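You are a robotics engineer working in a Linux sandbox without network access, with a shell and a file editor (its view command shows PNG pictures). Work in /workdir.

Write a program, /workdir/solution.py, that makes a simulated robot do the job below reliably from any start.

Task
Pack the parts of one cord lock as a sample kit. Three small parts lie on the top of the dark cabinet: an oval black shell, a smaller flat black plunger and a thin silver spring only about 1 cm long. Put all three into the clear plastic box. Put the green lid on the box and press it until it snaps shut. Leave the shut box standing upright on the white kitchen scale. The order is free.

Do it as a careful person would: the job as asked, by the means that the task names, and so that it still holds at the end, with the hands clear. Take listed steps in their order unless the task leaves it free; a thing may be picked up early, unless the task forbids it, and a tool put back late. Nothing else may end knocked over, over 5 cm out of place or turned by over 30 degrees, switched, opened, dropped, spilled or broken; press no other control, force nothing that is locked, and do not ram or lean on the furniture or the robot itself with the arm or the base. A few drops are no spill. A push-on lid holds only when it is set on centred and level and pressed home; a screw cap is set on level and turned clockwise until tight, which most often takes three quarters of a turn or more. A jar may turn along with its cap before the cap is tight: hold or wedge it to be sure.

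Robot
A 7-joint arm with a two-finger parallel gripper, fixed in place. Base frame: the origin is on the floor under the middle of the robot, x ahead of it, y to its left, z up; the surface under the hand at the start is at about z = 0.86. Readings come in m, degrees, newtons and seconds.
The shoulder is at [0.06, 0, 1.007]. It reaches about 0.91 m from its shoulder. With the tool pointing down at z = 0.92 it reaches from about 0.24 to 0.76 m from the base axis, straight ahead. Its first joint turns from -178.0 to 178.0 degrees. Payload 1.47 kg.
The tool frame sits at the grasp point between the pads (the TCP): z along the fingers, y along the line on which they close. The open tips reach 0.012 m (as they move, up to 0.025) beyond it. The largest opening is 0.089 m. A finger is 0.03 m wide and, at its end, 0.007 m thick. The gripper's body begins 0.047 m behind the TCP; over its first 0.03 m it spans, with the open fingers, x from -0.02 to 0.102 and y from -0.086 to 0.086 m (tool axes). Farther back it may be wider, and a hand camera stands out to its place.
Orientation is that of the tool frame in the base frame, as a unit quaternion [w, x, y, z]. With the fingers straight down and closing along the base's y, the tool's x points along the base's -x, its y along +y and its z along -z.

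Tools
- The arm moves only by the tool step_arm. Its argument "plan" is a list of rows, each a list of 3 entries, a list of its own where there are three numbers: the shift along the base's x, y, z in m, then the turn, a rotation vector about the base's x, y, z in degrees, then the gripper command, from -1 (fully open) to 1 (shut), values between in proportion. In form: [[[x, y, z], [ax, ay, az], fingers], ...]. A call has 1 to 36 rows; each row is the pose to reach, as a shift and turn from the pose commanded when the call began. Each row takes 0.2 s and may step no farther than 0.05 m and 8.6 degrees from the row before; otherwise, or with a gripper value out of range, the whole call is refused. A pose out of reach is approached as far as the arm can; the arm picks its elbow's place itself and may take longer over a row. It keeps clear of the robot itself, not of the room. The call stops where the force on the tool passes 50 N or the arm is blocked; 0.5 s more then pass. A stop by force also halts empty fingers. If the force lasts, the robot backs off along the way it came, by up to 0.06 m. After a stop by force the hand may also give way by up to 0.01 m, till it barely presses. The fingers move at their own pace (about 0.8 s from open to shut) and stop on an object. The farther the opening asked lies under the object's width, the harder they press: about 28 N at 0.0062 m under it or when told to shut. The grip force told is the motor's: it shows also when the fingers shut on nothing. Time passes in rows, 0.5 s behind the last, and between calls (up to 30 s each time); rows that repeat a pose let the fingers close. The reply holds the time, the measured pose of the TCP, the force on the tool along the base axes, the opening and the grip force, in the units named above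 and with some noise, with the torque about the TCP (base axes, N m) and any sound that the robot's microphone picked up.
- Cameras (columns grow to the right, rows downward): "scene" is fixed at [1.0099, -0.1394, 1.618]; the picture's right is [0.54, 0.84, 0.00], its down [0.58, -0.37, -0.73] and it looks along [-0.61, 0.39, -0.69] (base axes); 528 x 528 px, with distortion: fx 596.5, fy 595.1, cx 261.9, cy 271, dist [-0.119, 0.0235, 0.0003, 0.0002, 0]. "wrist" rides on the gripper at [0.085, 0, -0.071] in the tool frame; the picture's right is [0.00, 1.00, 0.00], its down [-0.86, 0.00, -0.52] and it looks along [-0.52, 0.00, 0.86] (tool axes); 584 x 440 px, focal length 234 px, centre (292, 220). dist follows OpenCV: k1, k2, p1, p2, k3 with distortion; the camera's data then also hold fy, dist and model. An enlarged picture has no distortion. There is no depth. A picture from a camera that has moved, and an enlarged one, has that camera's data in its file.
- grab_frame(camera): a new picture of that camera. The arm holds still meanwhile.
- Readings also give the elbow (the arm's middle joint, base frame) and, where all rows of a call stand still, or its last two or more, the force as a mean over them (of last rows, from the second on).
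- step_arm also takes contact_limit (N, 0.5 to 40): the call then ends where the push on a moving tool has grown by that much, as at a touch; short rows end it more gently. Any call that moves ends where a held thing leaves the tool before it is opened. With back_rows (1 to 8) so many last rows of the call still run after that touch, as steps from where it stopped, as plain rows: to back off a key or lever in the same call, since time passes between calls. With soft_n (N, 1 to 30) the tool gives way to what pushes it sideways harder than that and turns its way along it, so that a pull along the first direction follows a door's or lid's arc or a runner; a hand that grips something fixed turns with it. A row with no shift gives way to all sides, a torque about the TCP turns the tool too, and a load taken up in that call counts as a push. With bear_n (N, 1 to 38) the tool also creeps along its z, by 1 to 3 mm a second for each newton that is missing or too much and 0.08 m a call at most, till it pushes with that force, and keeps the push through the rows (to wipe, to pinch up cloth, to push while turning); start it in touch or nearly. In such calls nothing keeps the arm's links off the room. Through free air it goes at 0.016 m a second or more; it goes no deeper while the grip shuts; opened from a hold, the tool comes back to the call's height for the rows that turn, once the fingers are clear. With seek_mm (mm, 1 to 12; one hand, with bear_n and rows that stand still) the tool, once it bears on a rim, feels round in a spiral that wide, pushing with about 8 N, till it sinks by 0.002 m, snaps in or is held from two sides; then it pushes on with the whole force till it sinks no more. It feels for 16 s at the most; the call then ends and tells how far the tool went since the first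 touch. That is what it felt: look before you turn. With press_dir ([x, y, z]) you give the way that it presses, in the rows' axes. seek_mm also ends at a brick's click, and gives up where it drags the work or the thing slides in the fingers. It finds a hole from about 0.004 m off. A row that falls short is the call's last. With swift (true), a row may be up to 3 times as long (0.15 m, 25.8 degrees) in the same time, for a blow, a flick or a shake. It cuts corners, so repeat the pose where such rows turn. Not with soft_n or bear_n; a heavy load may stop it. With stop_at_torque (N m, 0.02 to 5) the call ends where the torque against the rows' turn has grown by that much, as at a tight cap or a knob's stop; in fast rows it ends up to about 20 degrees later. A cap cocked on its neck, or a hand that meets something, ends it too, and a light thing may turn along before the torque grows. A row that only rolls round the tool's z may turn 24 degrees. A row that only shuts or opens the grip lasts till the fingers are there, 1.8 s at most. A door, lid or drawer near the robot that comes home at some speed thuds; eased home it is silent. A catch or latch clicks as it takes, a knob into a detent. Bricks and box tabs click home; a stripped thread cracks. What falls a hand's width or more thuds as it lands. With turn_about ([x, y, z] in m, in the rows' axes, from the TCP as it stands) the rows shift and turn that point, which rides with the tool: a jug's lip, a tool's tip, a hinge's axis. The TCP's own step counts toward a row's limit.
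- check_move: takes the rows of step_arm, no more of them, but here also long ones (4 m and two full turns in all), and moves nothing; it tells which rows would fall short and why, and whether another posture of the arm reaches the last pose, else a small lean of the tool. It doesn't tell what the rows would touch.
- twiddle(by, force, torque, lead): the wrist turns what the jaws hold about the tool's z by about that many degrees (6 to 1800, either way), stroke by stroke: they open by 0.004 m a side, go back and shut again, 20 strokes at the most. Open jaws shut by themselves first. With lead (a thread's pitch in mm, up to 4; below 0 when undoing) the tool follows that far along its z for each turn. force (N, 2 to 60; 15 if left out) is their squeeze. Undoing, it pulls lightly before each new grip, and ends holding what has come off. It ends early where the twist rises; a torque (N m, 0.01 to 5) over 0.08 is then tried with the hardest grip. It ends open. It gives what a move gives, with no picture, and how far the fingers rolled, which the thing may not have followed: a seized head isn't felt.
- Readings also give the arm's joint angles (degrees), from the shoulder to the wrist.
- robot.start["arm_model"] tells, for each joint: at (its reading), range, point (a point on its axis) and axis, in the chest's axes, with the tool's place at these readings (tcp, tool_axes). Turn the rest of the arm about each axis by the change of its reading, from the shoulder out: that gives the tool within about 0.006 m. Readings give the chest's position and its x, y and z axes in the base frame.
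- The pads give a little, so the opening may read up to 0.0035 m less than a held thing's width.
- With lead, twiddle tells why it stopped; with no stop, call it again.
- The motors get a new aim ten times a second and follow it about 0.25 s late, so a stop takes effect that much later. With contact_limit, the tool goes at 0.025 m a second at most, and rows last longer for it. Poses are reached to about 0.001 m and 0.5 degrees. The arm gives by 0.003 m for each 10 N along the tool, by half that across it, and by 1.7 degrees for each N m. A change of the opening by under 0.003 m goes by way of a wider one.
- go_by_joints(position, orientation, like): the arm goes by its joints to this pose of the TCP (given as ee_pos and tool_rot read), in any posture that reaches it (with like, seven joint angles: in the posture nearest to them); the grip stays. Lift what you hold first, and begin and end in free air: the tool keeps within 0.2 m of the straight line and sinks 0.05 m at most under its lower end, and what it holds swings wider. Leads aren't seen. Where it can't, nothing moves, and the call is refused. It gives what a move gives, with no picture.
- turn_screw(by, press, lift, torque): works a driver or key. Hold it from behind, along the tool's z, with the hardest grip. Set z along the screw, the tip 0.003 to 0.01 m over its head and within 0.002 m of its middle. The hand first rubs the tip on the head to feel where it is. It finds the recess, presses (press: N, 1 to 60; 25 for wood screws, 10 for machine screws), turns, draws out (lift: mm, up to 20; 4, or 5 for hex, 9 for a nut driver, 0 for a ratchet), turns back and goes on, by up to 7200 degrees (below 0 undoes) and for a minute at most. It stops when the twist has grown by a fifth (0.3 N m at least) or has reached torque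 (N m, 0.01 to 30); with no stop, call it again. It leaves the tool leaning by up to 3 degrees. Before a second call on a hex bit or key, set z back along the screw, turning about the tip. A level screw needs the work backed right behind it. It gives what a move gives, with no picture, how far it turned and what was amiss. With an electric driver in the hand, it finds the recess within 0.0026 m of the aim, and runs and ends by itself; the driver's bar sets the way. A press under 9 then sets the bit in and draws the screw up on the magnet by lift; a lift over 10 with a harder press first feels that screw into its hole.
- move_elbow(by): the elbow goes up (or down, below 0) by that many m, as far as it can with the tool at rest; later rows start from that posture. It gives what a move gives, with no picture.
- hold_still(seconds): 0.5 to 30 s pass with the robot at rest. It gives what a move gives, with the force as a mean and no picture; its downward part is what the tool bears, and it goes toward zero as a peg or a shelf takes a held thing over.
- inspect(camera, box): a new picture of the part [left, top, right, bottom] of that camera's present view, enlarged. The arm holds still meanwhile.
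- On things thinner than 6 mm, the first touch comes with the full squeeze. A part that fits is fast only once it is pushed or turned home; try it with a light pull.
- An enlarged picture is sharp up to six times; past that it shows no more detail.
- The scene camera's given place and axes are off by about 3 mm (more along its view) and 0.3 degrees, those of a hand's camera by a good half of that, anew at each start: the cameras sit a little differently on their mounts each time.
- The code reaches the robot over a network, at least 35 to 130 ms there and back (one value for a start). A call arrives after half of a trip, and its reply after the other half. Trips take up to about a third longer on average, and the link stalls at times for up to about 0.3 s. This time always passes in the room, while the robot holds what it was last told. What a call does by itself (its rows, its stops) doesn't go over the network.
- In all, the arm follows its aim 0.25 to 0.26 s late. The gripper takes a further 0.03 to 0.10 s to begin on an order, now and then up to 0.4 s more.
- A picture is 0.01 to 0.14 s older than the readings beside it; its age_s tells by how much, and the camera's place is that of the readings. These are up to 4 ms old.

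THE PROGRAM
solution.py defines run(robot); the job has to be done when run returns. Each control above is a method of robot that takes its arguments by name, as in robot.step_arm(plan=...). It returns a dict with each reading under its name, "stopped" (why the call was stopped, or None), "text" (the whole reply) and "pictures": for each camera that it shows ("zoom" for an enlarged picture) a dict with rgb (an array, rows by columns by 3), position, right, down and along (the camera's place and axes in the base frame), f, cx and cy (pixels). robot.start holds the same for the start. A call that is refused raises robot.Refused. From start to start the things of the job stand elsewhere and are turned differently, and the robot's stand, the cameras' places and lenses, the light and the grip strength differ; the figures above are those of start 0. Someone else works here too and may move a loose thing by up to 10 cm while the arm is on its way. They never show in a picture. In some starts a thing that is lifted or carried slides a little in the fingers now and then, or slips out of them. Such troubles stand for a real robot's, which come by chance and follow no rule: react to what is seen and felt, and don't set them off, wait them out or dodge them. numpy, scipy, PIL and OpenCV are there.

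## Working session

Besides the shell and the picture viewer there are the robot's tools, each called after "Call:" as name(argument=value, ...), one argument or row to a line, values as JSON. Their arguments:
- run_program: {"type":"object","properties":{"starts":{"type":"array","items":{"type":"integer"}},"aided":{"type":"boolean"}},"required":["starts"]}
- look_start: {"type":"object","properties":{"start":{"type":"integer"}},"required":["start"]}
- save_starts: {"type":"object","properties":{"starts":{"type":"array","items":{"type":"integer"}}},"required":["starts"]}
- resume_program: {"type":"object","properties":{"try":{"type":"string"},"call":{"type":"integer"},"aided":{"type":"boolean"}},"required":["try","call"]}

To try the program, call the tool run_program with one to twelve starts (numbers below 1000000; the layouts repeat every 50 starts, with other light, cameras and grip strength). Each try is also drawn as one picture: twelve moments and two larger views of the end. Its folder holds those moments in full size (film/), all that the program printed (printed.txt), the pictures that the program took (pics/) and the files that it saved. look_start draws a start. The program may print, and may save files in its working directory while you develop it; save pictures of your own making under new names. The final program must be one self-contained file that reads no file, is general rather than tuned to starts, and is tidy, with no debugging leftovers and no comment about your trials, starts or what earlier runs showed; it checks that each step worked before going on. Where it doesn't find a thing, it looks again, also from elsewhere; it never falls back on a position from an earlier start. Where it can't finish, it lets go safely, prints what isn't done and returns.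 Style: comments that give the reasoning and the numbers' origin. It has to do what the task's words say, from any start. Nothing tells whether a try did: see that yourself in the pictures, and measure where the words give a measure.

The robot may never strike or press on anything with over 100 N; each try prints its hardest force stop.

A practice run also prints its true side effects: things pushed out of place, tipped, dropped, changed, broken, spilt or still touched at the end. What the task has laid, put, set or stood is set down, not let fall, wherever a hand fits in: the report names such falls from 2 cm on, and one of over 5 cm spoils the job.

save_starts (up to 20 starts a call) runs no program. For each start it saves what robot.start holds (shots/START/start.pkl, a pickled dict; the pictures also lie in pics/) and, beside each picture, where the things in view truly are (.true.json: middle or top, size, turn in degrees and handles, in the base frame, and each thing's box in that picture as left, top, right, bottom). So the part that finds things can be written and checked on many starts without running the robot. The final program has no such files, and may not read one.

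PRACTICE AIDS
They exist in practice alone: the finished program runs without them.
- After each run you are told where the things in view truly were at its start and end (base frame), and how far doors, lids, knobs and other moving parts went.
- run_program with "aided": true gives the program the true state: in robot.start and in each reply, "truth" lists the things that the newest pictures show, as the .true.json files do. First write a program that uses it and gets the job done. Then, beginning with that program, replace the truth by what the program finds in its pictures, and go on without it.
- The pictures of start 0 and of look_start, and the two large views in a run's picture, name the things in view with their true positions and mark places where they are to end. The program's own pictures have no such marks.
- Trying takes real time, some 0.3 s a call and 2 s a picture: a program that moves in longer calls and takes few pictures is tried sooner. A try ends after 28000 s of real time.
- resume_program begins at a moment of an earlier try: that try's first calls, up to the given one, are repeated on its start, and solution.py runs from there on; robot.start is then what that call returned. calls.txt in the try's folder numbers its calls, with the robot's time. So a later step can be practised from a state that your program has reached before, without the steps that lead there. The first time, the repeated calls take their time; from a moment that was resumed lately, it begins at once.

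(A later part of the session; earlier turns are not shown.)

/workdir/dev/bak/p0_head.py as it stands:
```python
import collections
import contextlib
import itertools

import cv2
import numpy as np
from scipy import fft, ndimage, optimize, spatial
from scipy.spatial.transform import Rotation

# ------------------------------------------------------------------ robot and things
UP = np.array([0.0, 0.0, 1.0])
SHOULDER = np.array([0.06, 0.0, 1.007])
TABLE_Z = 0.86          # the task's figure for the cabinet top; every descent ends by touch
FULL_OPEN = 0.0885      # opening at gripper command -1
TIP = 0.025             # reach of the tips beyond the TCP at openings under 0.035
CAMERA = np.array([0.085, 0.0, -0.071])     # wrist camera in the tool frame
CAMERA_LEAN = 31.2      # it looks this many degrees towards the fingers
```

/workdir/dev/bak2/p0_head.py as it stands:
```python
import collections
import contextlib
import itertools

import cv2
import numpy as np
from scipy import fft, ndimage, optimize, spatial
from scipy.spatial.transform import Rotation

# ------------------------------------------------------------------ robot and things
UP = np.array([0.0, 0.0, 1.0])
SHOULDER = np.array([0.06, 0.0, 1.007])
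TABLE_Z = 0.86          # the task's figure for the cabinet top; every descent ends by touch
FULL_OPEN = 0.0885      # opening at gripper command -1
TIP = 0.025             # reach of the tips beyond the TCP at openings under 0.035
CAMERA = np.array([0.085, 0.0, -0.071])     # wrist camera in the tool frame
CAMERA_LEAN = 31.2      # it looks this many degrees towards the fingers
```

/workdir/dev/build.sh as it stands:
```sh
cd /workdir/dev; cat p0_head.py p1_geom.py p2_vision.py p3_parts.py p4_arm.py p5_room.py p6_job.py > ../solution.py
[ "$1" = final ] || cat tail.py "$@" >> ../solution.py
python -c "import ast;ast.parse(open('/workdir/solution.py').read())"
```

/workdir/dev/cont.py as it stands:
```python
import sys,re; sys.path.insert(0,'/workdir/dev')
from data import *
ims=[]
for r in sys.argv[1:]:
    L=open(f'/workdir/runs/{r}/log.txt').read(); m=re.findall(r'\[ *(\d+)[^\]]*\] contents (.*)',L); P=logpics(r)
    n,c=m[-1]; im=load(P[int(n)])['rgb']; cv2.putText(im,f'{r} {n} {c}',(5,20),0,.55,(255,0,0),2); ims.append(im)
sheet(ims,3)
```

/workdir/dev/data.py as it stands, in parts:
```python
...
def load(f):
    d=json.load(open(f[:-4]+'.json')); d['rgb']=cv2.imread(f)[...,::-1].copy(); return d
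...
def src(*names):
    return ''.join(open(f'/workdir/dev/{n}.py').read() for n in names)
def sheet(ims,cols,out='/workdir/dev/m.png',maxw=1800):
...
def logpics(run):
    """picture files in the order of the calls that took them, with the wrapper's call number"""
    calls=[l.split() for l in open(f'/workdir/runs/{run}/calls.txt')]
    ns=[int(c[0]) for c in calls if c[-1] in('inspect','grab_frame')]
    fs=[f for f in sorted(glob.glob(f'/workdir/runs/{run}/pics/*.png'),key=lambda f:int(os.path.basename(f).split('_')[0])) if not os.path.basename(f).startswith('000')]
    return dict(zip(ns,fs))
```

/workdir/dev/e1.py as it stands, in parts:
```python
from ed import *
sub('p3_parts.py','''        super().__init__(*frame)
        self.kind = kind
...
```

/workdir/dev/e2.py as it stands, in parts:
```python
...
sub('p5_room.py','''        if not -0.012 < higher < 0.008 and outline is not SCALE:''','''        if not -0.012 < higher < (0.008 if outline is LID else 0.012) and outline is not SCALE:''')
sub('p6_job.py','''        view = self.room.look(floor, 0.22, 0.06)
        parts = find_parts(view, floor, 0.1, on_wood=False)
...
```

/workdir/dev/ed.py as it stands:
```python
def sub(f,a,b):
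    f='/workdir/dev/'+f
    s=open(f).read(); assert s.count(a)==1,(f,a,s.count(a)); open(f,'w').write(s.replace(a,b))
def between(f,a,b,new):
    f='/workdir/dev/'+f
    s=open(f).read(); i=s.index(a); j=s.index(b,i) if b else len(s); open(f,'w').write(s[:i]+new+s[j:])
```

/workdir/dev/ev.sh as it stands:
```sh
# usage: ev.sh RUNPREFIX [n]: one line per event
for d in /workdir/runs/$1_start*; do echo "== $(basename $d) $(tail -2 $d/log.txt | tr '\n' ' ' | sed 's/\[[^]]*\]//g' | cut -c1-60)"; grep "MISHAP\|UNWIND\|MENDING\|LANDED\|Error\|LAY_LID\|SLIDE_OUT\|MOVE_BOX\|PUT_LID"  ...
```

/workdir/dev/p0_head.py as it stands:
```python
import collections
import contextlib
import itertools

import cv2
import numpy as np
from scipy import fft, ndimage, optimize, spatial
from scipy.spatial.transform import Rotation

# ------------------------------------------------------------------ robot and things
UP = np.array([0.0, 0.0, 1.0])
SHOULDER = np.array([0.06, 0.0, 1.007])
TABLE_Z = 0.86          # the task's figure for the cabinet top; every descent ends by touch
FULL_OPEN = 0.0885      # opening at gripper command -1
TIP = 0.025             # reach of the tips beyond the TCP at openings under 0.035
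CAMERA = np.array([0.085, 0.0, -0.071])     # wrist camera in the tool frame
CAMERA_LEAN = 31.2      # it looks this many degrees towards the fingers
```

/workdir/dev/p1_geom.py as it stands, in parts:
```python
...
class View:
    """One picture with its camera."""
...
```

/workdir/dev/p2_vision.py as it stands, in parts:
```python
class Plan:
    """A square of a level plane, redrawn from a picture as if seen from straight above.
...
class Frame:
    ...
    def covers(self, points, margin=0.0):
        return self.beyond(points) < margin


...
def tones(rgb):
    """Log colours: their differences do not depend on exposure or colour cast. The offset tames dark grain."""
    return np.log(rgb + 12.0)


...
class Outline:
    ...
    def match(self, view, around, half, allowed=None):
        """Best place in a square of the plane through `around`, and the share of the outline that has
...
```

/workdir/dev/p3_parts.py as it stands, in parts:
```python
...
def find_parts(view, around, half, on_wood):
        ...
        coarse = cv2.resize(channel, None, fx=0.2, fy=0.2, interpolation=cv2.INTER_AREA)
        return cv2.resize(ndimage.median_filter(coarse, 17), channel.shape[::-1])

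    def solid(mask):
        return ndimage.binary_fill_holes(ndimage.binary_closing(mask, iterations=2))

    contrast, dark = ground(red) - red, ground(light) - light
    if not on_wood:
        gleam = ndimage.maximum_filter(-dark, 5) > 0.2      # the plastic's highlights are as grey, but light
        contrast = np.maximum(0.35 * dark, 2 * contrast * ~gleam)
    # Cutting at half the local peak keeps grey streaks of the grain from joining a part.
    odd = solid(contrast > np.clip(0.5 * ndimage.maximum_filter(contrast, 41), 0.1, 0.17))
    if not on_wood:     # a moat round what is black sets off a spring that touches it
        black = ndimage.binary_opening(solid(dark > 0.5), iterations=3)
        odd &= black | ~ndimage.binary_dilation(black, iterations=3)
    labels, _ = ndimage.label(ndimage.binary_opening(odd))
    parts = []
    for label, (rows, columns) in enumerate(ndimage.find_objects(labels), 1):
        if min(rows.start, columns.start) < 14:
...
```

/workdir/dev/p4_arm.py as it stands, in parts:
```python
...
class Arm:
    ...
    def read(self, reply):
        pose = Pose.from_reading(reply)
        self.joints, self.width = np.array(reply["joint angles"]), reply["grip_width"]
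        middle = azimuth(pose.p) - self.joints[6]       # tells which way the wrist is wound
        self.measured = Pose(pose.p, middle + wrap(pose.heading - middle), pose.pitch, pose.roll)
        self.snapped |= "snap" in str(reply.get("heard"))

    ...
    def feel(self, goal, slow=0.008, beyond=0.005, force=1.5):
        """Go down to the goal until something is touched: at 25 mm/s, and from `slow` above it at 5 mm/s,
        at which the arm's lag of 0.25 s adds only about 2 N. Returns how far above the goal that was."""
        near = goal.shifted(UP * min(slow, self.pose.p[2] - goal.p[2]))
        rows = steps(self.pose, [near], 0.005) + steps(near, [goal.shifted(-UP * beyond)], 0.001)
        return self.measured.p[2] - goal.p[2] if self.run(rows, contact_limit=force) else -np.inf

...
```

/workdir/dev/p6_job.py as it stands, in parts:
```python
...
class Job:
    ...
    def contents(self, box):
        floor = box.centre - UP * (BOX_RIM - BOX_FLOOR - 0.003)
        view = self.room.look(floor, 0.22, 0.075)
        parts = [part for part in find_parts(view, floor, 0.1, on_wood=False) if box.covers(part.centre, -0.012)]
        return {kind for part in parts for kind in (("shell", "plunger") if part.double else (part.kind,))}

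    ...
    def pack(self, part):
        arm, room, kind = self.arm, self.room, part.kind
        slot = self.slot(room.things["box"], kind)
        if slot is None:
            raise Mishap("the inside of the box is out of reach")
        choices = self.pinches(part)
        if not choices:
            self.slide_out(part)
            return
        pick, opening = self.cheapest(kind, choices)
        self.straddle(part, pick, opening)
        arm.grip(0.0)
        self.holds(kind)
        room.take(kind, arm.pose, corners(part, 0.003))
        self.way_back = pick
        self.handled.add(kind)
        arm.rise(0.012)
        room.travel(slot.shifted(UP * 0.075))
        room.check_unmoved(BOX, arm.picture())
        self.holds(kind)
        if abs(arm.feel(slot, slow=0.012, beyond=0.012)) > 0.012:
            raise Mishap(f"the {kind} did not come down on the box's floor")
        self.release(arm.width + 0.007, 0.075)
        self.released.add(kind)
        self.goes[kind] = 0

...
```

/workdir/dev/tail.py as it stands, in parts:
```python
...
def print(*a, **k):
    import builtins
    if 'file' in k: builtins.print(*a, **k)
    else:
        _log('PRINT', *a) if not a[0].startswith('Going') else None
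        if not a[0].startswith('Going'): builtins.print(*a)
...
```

```bash
cd /workdir/dev; bash ev.sh 062 600; grep -h "contents" ../runs/062_start*/log.txt | cut -c1-70; python cont.py $(cd ../runs; ls -d 062_start* 061_start38)
```

```text
== 062_start0    refine scale 0.77 (0.4643,0.5113,0.8782) h44.8 220.0x170.
34 vshell tilt 180 [ 155. -233.]; 56 vspring tilt 0 [ 173. -323.]; 71 ! row 4: slip; 118 vplunger tilt 0 [ 119. -188.]; 148 MOVE_BOX ; 173 PUT_LID ; 
== 062_start1    refine scale 0.68 (0.3874,0.4901,0.8859) h90.1 220.0x170.
25 MOVE_BOX ; 49 vspring tilt 0 [ 47. -240.]; 73 ! row 21: slip; 146 vshell tilt 180 [ 226. -133.]; 170 vplunger tilt 180 [297. -66.]; 260 MOVE_BOX ; 338 ASIDE ; 364 PUT_LID ; 
== 062_start2    refine scale 0.85 (0.5939,-0.3466,0.8820) h-0.1 220.0x170
29 MOVE_BOX ; 52 vspring tilt 45 [40. 1.]; 68 vshell tilt 180 [127. -52.]; 87 vplunger tilt 180 [ 57. -13.]; 141 PUT_LID ; 142 ! row 24: slip; 148 ASIDE ; 155 ! row 1: slip; 185 PUT_LID ; 186 ! row 10: slip; 234 UNWIND [ 108. -45. -126. 50. -40. 81. 14.]; 254 ASIDE ; 280 PUT_LID ; 281 ! row 20: slip; 300 ! row 8: slip; 304 ASIDE ; 330 PUT_LID ; (+2 repeats)
== 062_start20    refine scale 0.56 (0.3182,0.5215,0.8911) h89.8 220.0x170.
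23 MOVE_BOX ; 47 vplunger tilt 0 [ 73. -256.]; 84 vspring tilt 0 [ 191. -337.]; 157 vshell tilt 0 [ 196. -210.]; 170 UNWIND [-101. -37. 114. 66. 38. 84. -18.]; 189 MOVE_BOX ; 213 PUT_LID ; 214 ! row 31: slip; 218 ASIDE ; 223 ! nohold lid; 236 ! row 14: slip; 254 PUT_LID ; (+1 repeats)
== 062_start3    refine scale 0.62 (0.4308,0.5479,0.8868) h45.0 220.0x170.
31 MOVE_BOX ; 55 vspring tilt 0 [ -44. -275.]; 100 vshell tilt 90 [ 264. -173.]; 153 vplunger tilt 180 [316. -87.]; 172 MOVE_BOX ; 192 ! the plunger did not come down on the box's floor; 255 MOVE_BOX ; 294 PUT_LID ; (+4 repeats)
== 062_start30    refine scale 0.57 (0.2682,0.5709,0.8936) h89.7 220.0x170.
29 MOVE_BOX ; 53 vplunger tilt 180 [ 195. -133.]; 79 vspring tilt 0 [ 62. -201.]; 133 vshell tilt 180 [251. -41.]; 168 UNWIND [-42. 41. 144. 108. -29. 95. 27.]; 212 MOVE_BOX ; 309 ! nohold lid; 327 ! row 4: slip; 362 PUT_LID ; (+1 repeats)
== 062_start34    refine scale 0.85 (0.3976,0.5434,0.8829) h90.2 220.0x170.
33 MOVE_BOX ; 57 vplunger tilt 180 [ 145. -132.]; 80 ! row 3: slip; 97 vspring tilt 0 [ 53. -202.]; 143 vshell tilt 180 [ 107. -199.]; 173 MOVE_BOX ; 197 PUT_LID ; 
== 062_start4    refine scale 0.85 (0.3707,0.5401,0.8808) h89.8 220.0x170.
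29 MOVE_BOX ; 53 vspring tilt 0 [ -91. -325.]; 79 vplunger tilt 0 [ 235. -179.]; 133 vshell tilt 0 [266. -51.]; 204 MOVE_BOX ; 229 PUT_LID ; 230 ! row 17: slip; 315 ! row 10: slip; 336 ! row 8: slip; (+3 repeats)
[163 352.1] contents {'plunger', 'spring', 'shell'}
[274 536.7] contents {'shell', 'plunger'}
[354 681.2] contents {'shell', 'spring', 'plunger'}
[ 43  97.2] contents set()
[ 59 131.5] contents {'spring'}
[ 76 168.2] contents {'spring'}
[102 219.2] contents {'plunger'}
[131 279.3] contents {'plunger', 'spring', 'shell'}
[175 376.9] contents {'plunger', 'spring', 'shell'}
[196 412.5] contents {'plunger', 'shell'}
[270 551.6] contents {'plunger', 'spring', 'shell'}
[289 586.9] contents {'plunger', 'spring', 'shell'}
[320 650.0] contents {'plunger', 'spring', 'shell'}
[203 434.2] contents {'shell', 'plunger', 'spring'}
[244 519.9] contents {'shell', 'plunger', 'spring'}
[269 606.2] contents {'shell', 'spring'}
[284 639.5] contents {'shell', 'spring', 'plunger'}
[226 458.5] contents {'shell', 'plunger'}
[315 619.9] contents {'shell', 'plunger', 'spring'}
[335 656.2] contents {'shell', 'plunger', 'spring'}
[352 691.8] contents {'shell', 'plunger', 'spring'}
[187 393.4] contents {'plunger', 'spring', 'shell'}
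[219 446.1] contents {'plunger', 'shell', 'spring'}
[240 483.9] contents {'plunger', 'shell'}
[325 633.2] contents {'plunger', 'shell', 'spring'}
[344 664.6] contents {'plunger', 'shell', 'spring'}
```

View /workdir/dev/m.png

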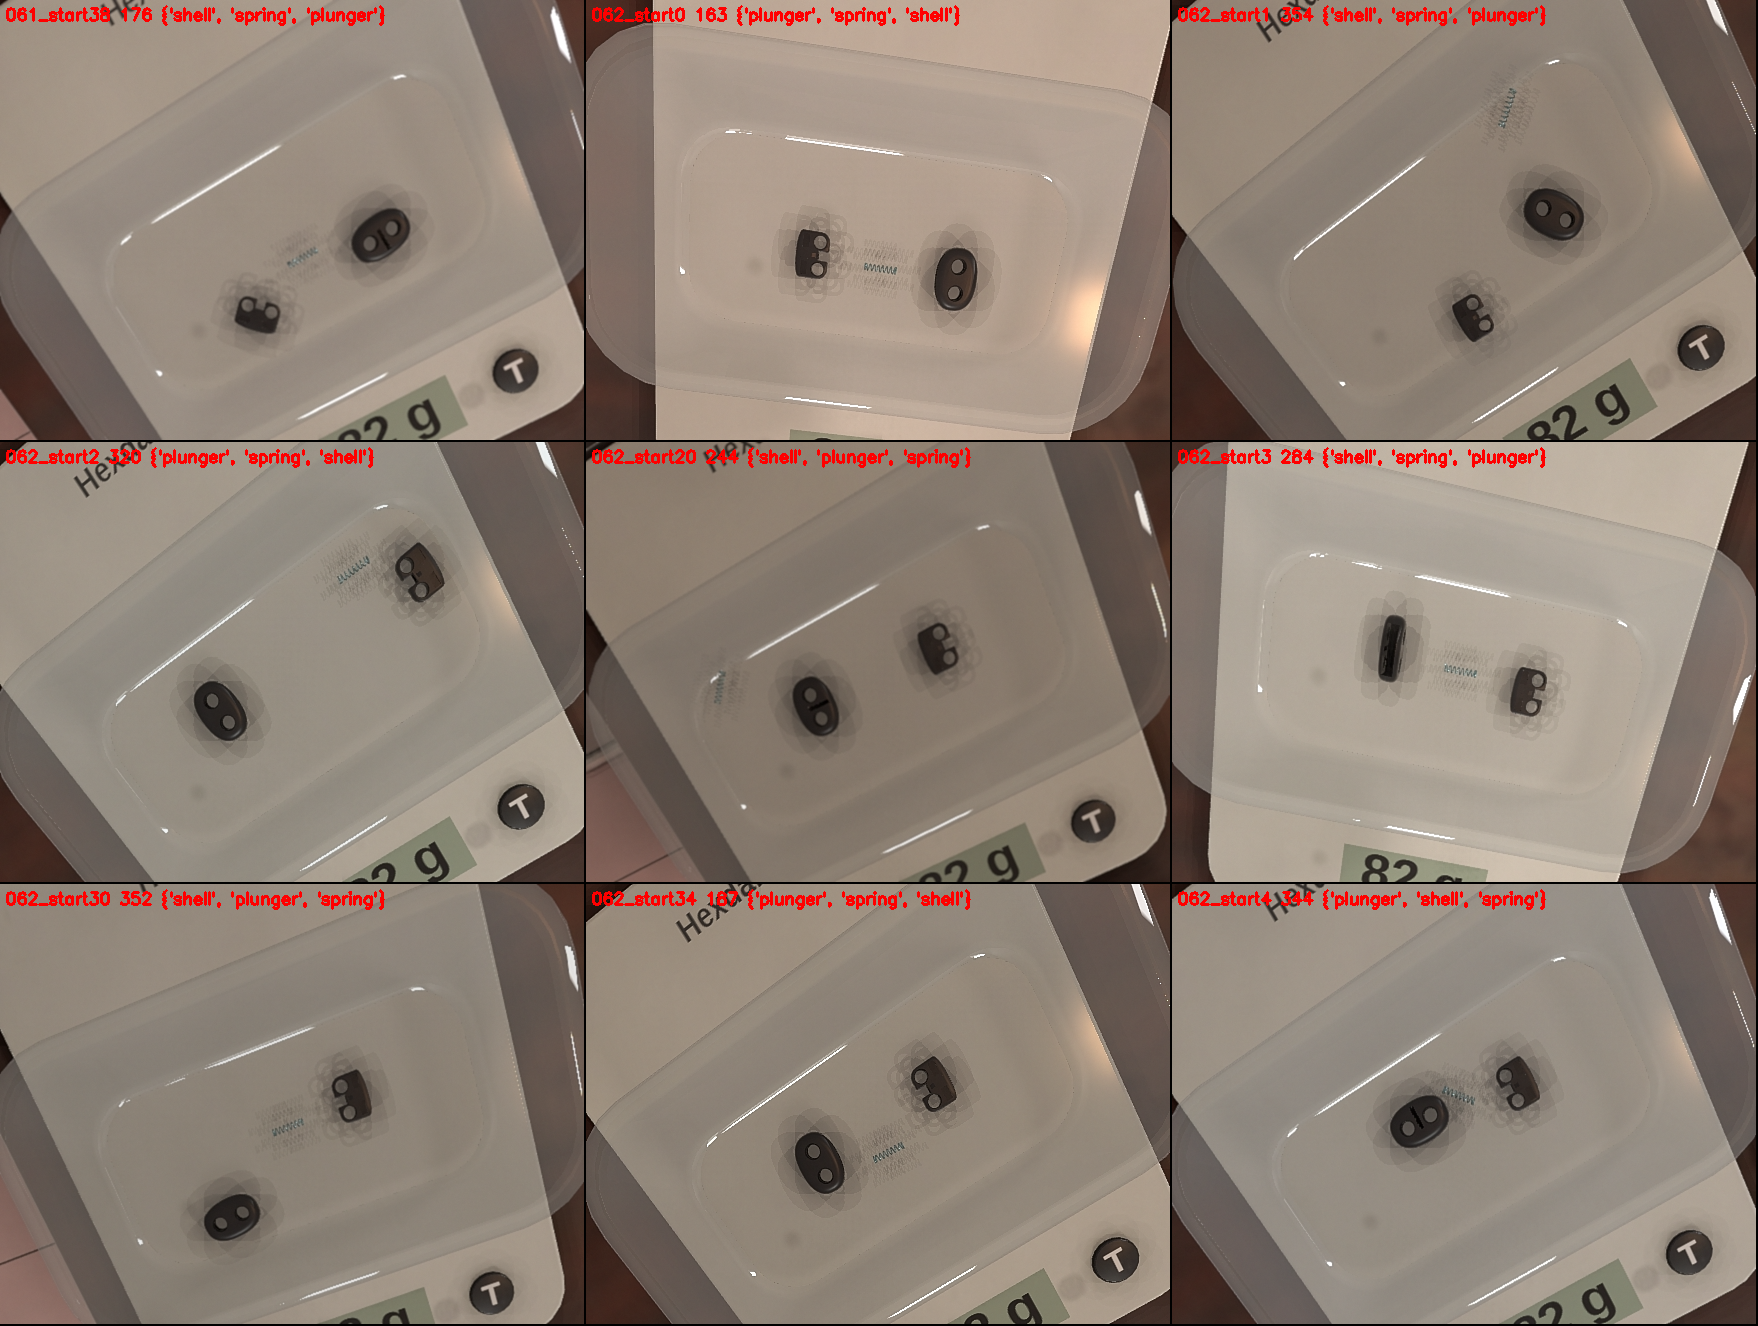

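```bash
cd /workdir/dev && sed -n '/^\[172/,/^\[212/p' ../runs/062_start3/log.txt | cut -c1-170 | grep -v "match\|JOINTS" | head -40; cat > t_miss.py <<'EOF'
import sys,re; sys.path.insert(0,'/workdir/dev')
from data import *
ims=[]
for a in sys.argv[1:]:
    r,n=a.split(':'); im=load(logpics(r)[int(n)])['rgb']; cv2.putText(im,a,(5,20),0,.55,(255,0,0),2); ims.append(im)
sheet(ims,3)
EOF
python t_miss.py 062_start1:274 062_start2:102 062_start2:196 062_start30:226 062_start4:240 062_start3:191
```

```text
[172 351.6]   parts [plunger (0.6061,0.2758,0.8630) h158.2 17.3x13.2 err along -0.1 across 0.1 yaw 9.2 t]
[172 351.6]   place (0.7052,0.2015,0.9200) h404.8 162.0x90.0 0.106
[172 351.6] MOVE_BOX 
[174 358.2]   CHECK box
[174 358.2]   refine box 0.95 (0.6892,0.2168,0.9204) h104.7 162.0x90.0  err along -0.5 across -1.1 yaw -0.3 tilt 0 z [0.86, 0.921]
[176 362.8]   grip 0.0000 -> 0.0073
[177 364.1]   TRUTH moved cord lock shell [0.689, 0.241, 0.872] -> [0.688, 0.24, 0.886] 14.0 90
[178 367.7]   TRUTH moved cord lock shell [0.688, 0.24, 0.886] -> [0.727, 0.215, 0.906] -45.0 90
[179 374.9]   TRUTH moved cord lock shell [0.727, 0.215, 0.906] -> [0.727, 0.214, 0.872] -46.0 90
[179 374.9]   feel -0.4 xy err 0.7 at (0.6747,0.2317,0.9236) h44.7 p-0.1 r6.4 w 0.0073
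[180 376.4]   grip 0.0300 -> 0.0299
[183 380.7]   TRUTH moved small spring [0.693, 0.216, 0.865] -> [0.707, 0.198, 0.865] -45.0 180
[183 380.7]   refine box 1.00 (0.7049,0.2009,0.9197) h44.7 162.0x90.0  err along -0.9 across -0.7 yaw -0.3 tilt 0 z [0.86, 0.921]
[185 383.2]   parts [plunger (0.6062,0.2752,0.8630) h151.3 17.0x12.5 err along -0.6 across 0.6 yaw 2.3 t]
[185 383.2]   place stay 0.105
[185 383.2] PACK plunger
[185 383.2]   part_grip (0.6062,0.2752,0.8850) h-28.7 p0.0 r0.0 open 0.028 skew -0
[187 393.0]   feel 0.0 xy err 0.5 at (0.6066,0.2755,0.8850) h-28.4 p-0.1 r0.1 w 0.0283
[188 394.6]   grip 0.0000 -> 0.0118
[191 399.9]   CHECK box
[191 399.9]   refine box 0.90 (0.7052,0.2010,0.9201) h44.5 162.0x90.0  err along -0.6 across -0.8 yaw -0.5 tilt 0 z [0.86, 0.921]
[192 403.4]   feel 13.9 xy err 1.0 at (0.7236,0.2189,0.9037) h-45.2 p7.8 r0.1 w 0.0118
[192 403.4] MISHAP the plunger did not come down on the box's floor
[192 403.4] LET_GO 
[194 412.3]   feel 0.1 xy err 0.8 at (0.6064,0.2743,0.8851) h-28.6 p-0.3 r0.3 w 0.0118
[195 413.6]   grip 0.0218 -> 0.0218
[198 419.9]   refine box 1.00 (0.7048,0.2005,0.9199) h44.7 162.0x90.0  err along -1.2 across -1.0 yaw -0.3 tilt 0 z [0.86, 0.921]
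[200 422.4]   parts [plunger (0.6057,0.2733,0.8630) h152.4 17.0x12.3 err along -1.4 across 1.1 yaw 2.4 t]
[200 422.4]   place stay 0.105
[200 422.4] PACK plunger
[200 422.4]   part_grip (0.6057,0.2733,0.8850) h152.4 p0.0 r0.0 open 0.028 skew -0
[203 435.6]   feel 0.3 xy err 1.4 at (0.6068,0.2725,0.8853) h152.5 p-0.1 r0.2 w 0.0288
[204 437.2]   grip 0.0000 -> 0.0118
[208 446.8]   CHECK box
[208 446.8]   refine box 0.92 (0.7054,0.2014,0.9199) h44.7 162.0x90.0  err along -0.2 across -0.7 yaw -0.3 tilt 0 z [0.86, 0.921]
[209 450.3]   feel 14.1 xy err 0.6 at (0.7233,0.2173,0.9039) h-45.2 p7.9 r0.4 w 0.0118
[209 450.3] MISHAP the plunger did not come down on the box's floor
[209 450.3] LET_GO 
[212 463.2]   feel -0.2 xy err 0.6 at (0.6055,0.2728,0.8852) h152.5 p-0.4 r0.1 w 0.0118
```

View /workdir/dev/m.png

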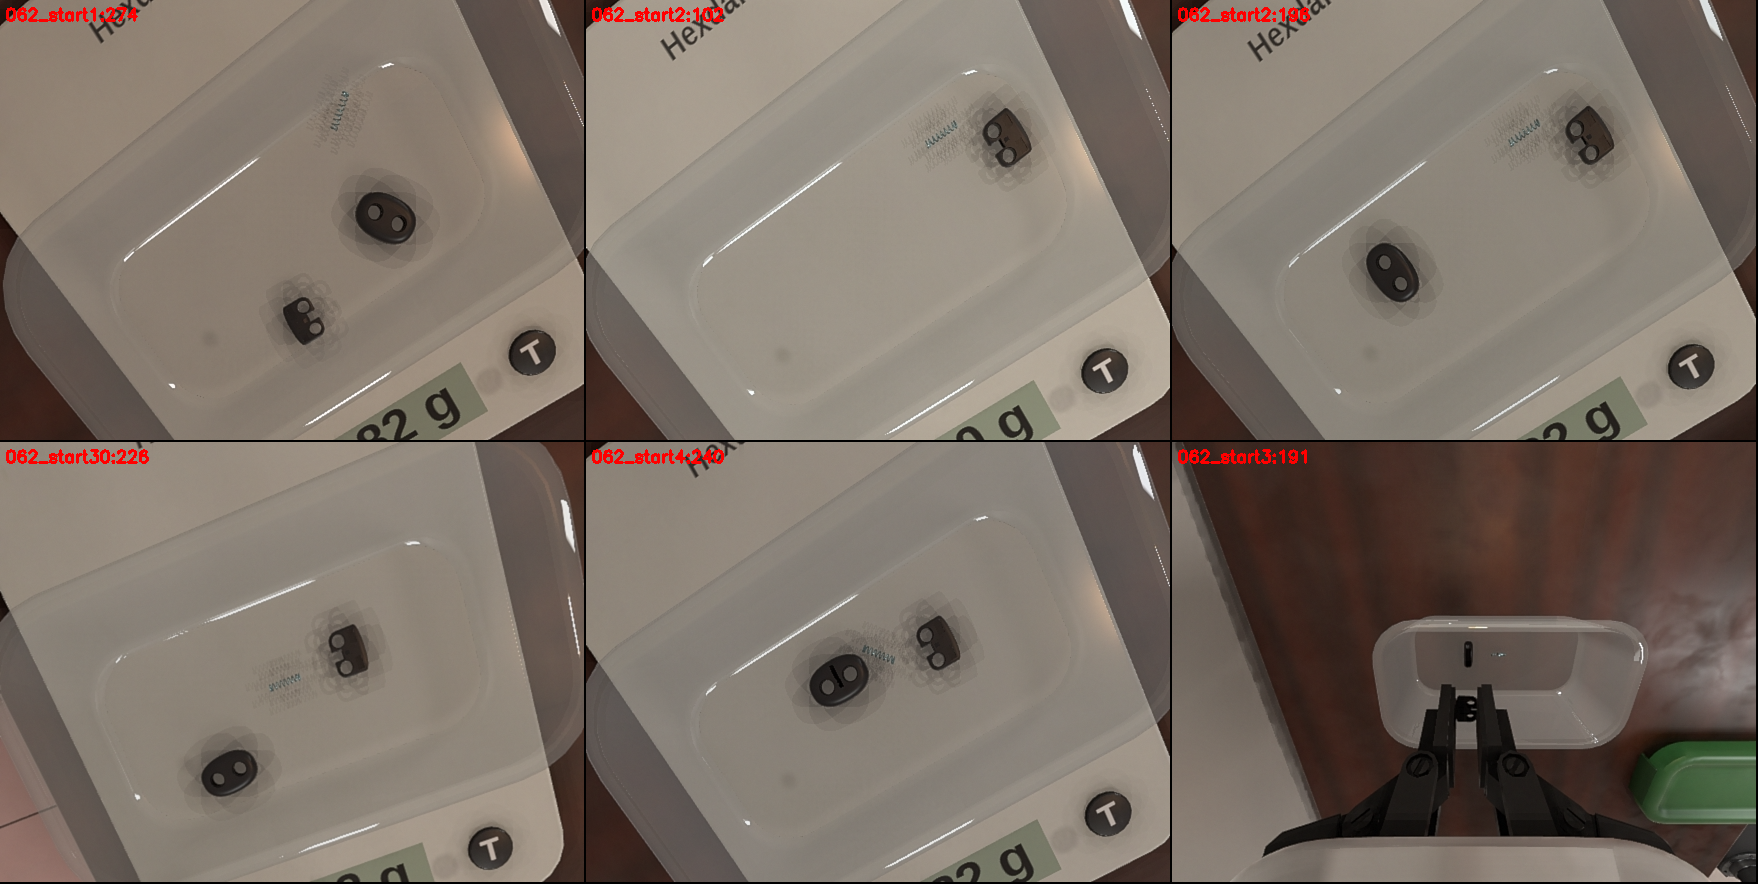

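```bash
cd /workdir/dev && cat > t_sp.py <<'EOF'
import sys,re,glob,pickle; sys.path.insert(0,'/workdir/dev')
from data import *
import numpy as np
exec(src('p0_head','p1_geom','p2_vision','p3_parts'))
def cases(pat):
    out=[]
    for r in sorted(glob.glob(pat)):
        if not(os.path.exists(r+'/log.txt') and os.path.exists(r+'/pics')): continue
        L=open(f'{r}/log.txt').read().split('\n'); P=logpics(os.path.basename(r)); box=None
        for l in L:
            m=re.search(r'refine box ([\d.]+) \(([^)]*)\) h([-\d.]+)',l)
            if m and float(m[1])>.7: box=(np.array(eval(m[2])),float(m[3]))
            m=re.match(r'\[ *(\d+)[^\]]*\] contents (.*)',l)
            if m and int(m[1]) in P: out.append((os.path.basename(r)+':'+m[1],P[int(m[1])],box,m[2]))
    return out
if __name__=='__main__':
    C={c[0]:c for c in cases('/workdir/runs/062_start*')}
    ims=[]
    for k in '062_start1:274 062_start2:102 062_start30:226 062_start4:240'.split():
        _,f,box,_=C[k]; v=View(load(f)); plan=Plan(v,[*box[0][:2],.884],0.055,0.0005)
        tone = cv2.GaussianBlur(tones(plan.rgb), (0, 0), 1.0)
        light, red = tone.mean(axis=-1), cv2.GaussianBlur(tone[..., 0] - tone[..., 2], (0, 0), 0.7)
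        def ground(channel):
            coarse = cv2.resize(channel, None, fx=0.2, fy=0.2, interpolation=cv2.INTER_AREA)
            return cv2.resize(ndimage.median_filter(coarse, 17), channel.shape[::-1])
        c,d=ground(red)-red,ground(light)-light
        gleam = ndimage.maximum_filter(-dark if 0 else -d, 5) > 0.2
        con=np.maximum(0.35*d,2*c*~gleam); odd=con>np.clip(0.5 * ndimage.maximum_filter(con, 41), 0.1, 0.17)
        print(k,c.max().round(3))
        ims+=[cv2.resize(np.float32(x),None,fx=2,fy=2,interpolation=0) for x in (plan.rgb,c*2000+30,gleam*255.,odd*255.)]
    sheet(ims,4)
EOF
python t_sp.py
```

```text
062_start1:274 0.137
062_start2:102 0.121
062_start30:226 0.139
062_start4:240 0.124
```

View /workdir/dev/m.png

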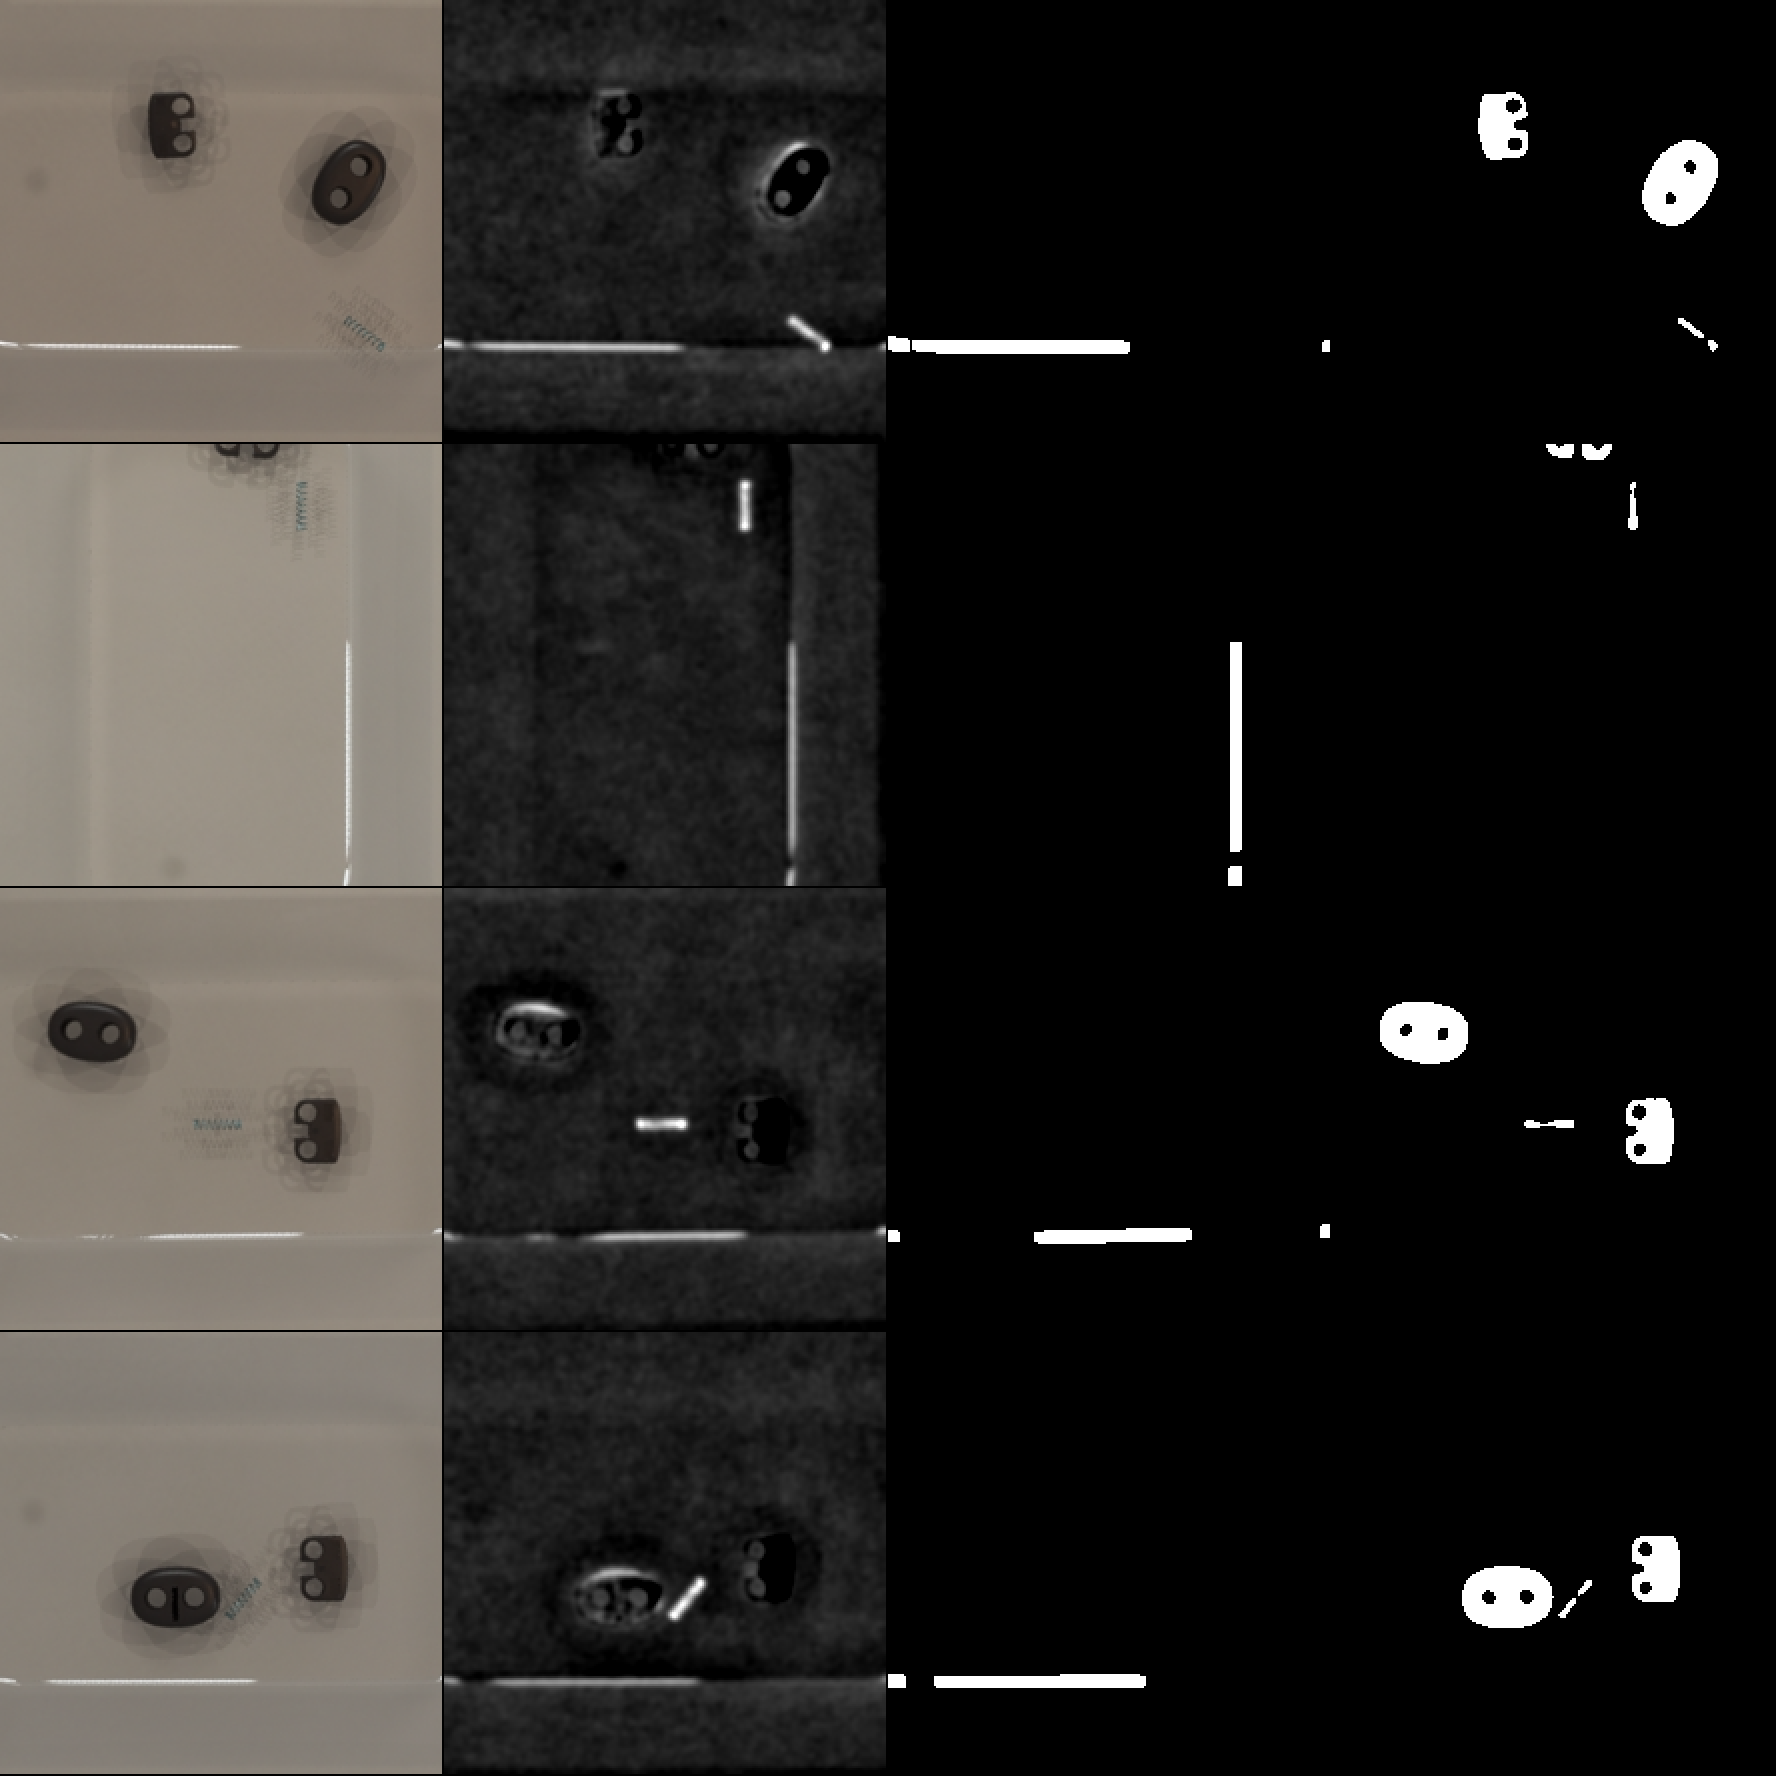

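```bash
cd /workdir/dev && cp p3_parts.py old_p3.py && cat > e3.py <<'EOF'
from ed import *
sub('p3_parts.py','''        gleam = ndimage.maximum_filter(-dark, 5) > 0.2      # the plastic's highlights are as grey, but light
        contrast = np.maximum(0.35 * dark, 2 * contrast * ~gleam)
''','''        # Through the plastic the spring is only 0.12 greyer than the ground. So are highlights, but they are light.
        contrast = np.maximum(0.35 * dark, 3.5 * contrast * (ndimage.minimum_filter(dark, 3) > -0.03))
''')
sub('p6_job.py','''        if abs(arm.feel(slot, slow=0.012, beyond=0.012)) > 0.012:''','''        if abs(arm.feel(slot, slow=0.017, beyond=0.012)) > 0.017:       # the shell may stand there, 15 mm high on edge''')
EOF
python e3.py; cat > t_sp2.py <<'EOF'
from t_sp import *
from multiprocessing import Pool
def mk(p3):
    g={}; exec(src('p0_head','p1_geom','p2_vision',p3),g); return g
A,B=mk('old_p3'),mk('p3_parts')
def one(c):
    k,f,box,logged=c; res=[]
    for g in (A,B):
        v=g['View'](load(f)); b=g['Frame'](box[0],box[1],.162,.09)
        res.append(sorted((p.kind,round(p.length*1000),round(p.width*1000)) for p in g['find_parts'](v,np.array([*box[0][:2],0.884]),0.1,False) if b.covers(p.centre,-0.012)))
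    return k,f,res
if __name__=='__main__':
    C=cases('/workdir/runs/0[3-9]*_start*'); R=Pool(2).map(one,C); print(len(R)); ims=[]
    for k,f,(a,b) in R:
        if [x[0] for x in a]!=[x[0] for x in b]:
            print(k,[x[0][:2] for x in a],b); im=load(f)['rgb']; cv2.putText(im,k,(5,30),0,1,(255,0,0),2); ims.append(im)
    for k in ('shell','plunger','spring'):
        x=np.array([p[1:] for _,_,(a,b) in R for p in b if p[0]==k]); print(k,len(x),np.percentile(x,[0,2,50,98,100],axis=0).T.tolist())
    sheet(ims[:20],4)
EOF
python t_sp2.py
```

```text
279
051_start72:103 ['pl'] [('plunger', 17, 12), ('spring', 9, 3)]
059_start79:317 ['sh'] [('shell', 23, 16), ('spring', 11, 3)]
059_start79:404 ['sh'] [('shell', 23, 16), ('spring', 10, 3)]
059_start79:487 ['pl', 'sh'] [('plunger', 18, 8), ('shell', 23, 16), ('spring', 10, 3)]
059_start79:573 ['pl', 'sh'] [('plunger', 18, 7), ('shell', 23, 16), ('spring', 11, 3)]
060_start30:232 ['sh', 'sp'] [('shell', 38, 13)]
060_start30:380 ['sh', 'sp'] [('shell', 38, 13)]
060_start30:438 ['sh', 'sp'] [('shell', 38, 13)]
060_start30:494 ['sh', 'sp'] [('shell', 38, 13)]
060_start30:560 ['sh', 'sp'] [('shell', 38, 13)]
060_start30:616 ['sh', 'sp'] [('shell', 38, 13)]
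060_start30:672 ['sh', 'sp'] [('shell', 38, 13)]
060_start30:732 ['sh', 'sp'] [('shell', 38, 13)]
062_start1:274 ['pl', 'sh'] [('plunger', 17, 12), ('shell', 23, 16), ('spring', 13, 3)]
062_start2:102 ['pl'] [('plunger', 17, 13), ('spring', 13, 3)]
062_start2:196 ['pl', 'sh'] [('plunger', 17, 13), ('shell', 23, 16), ('spring', 13, 3)]
062_start30:226 ['pl', 'sh'] [('plunger', 17, 12), ('shell', 23, 16), ('spring', 13, 3)]
062_start4:240 ['pl', 'sh'] [('plunger', 17, 12), ('shell', 23, 16), ('spring', 12, 3)]
shell 149 [[22.0, 22.0, 23.0, 38.0, 38.0], [8.0, 8.0, 16.0, 17.0, 18.0]]
plunger 137 [[16.0, 16.0, 17.0, 17.0, 18.0], [7.0, 12.0, 12.0, 13.0, 13.0]]
spring 169 [[9.0, 11.0, 13.0, 13.0, 14.0], [2.0, 3.0, 3.0, 3.6399999999999864, 4.0]]
```

```bash
cd /workdir/dev && python - <<'EOF'
import pickle,glob,numpy as np
S=[pickle.load(open(f,'rb')) for f in glob.glob('/workdir/shots/*/start.pkl')]
print(len(S),np.ptp([s['chest position'] for s in S],axis=0),np.ptp([s['arm_model']['joints'][1]['point'] if 'joints' in s['arm_model'] else [0] for s in S],axis=0))
EOF
bash build.sh
```

```text
40 [0.0006 0.0005 0.0005] [0]
```

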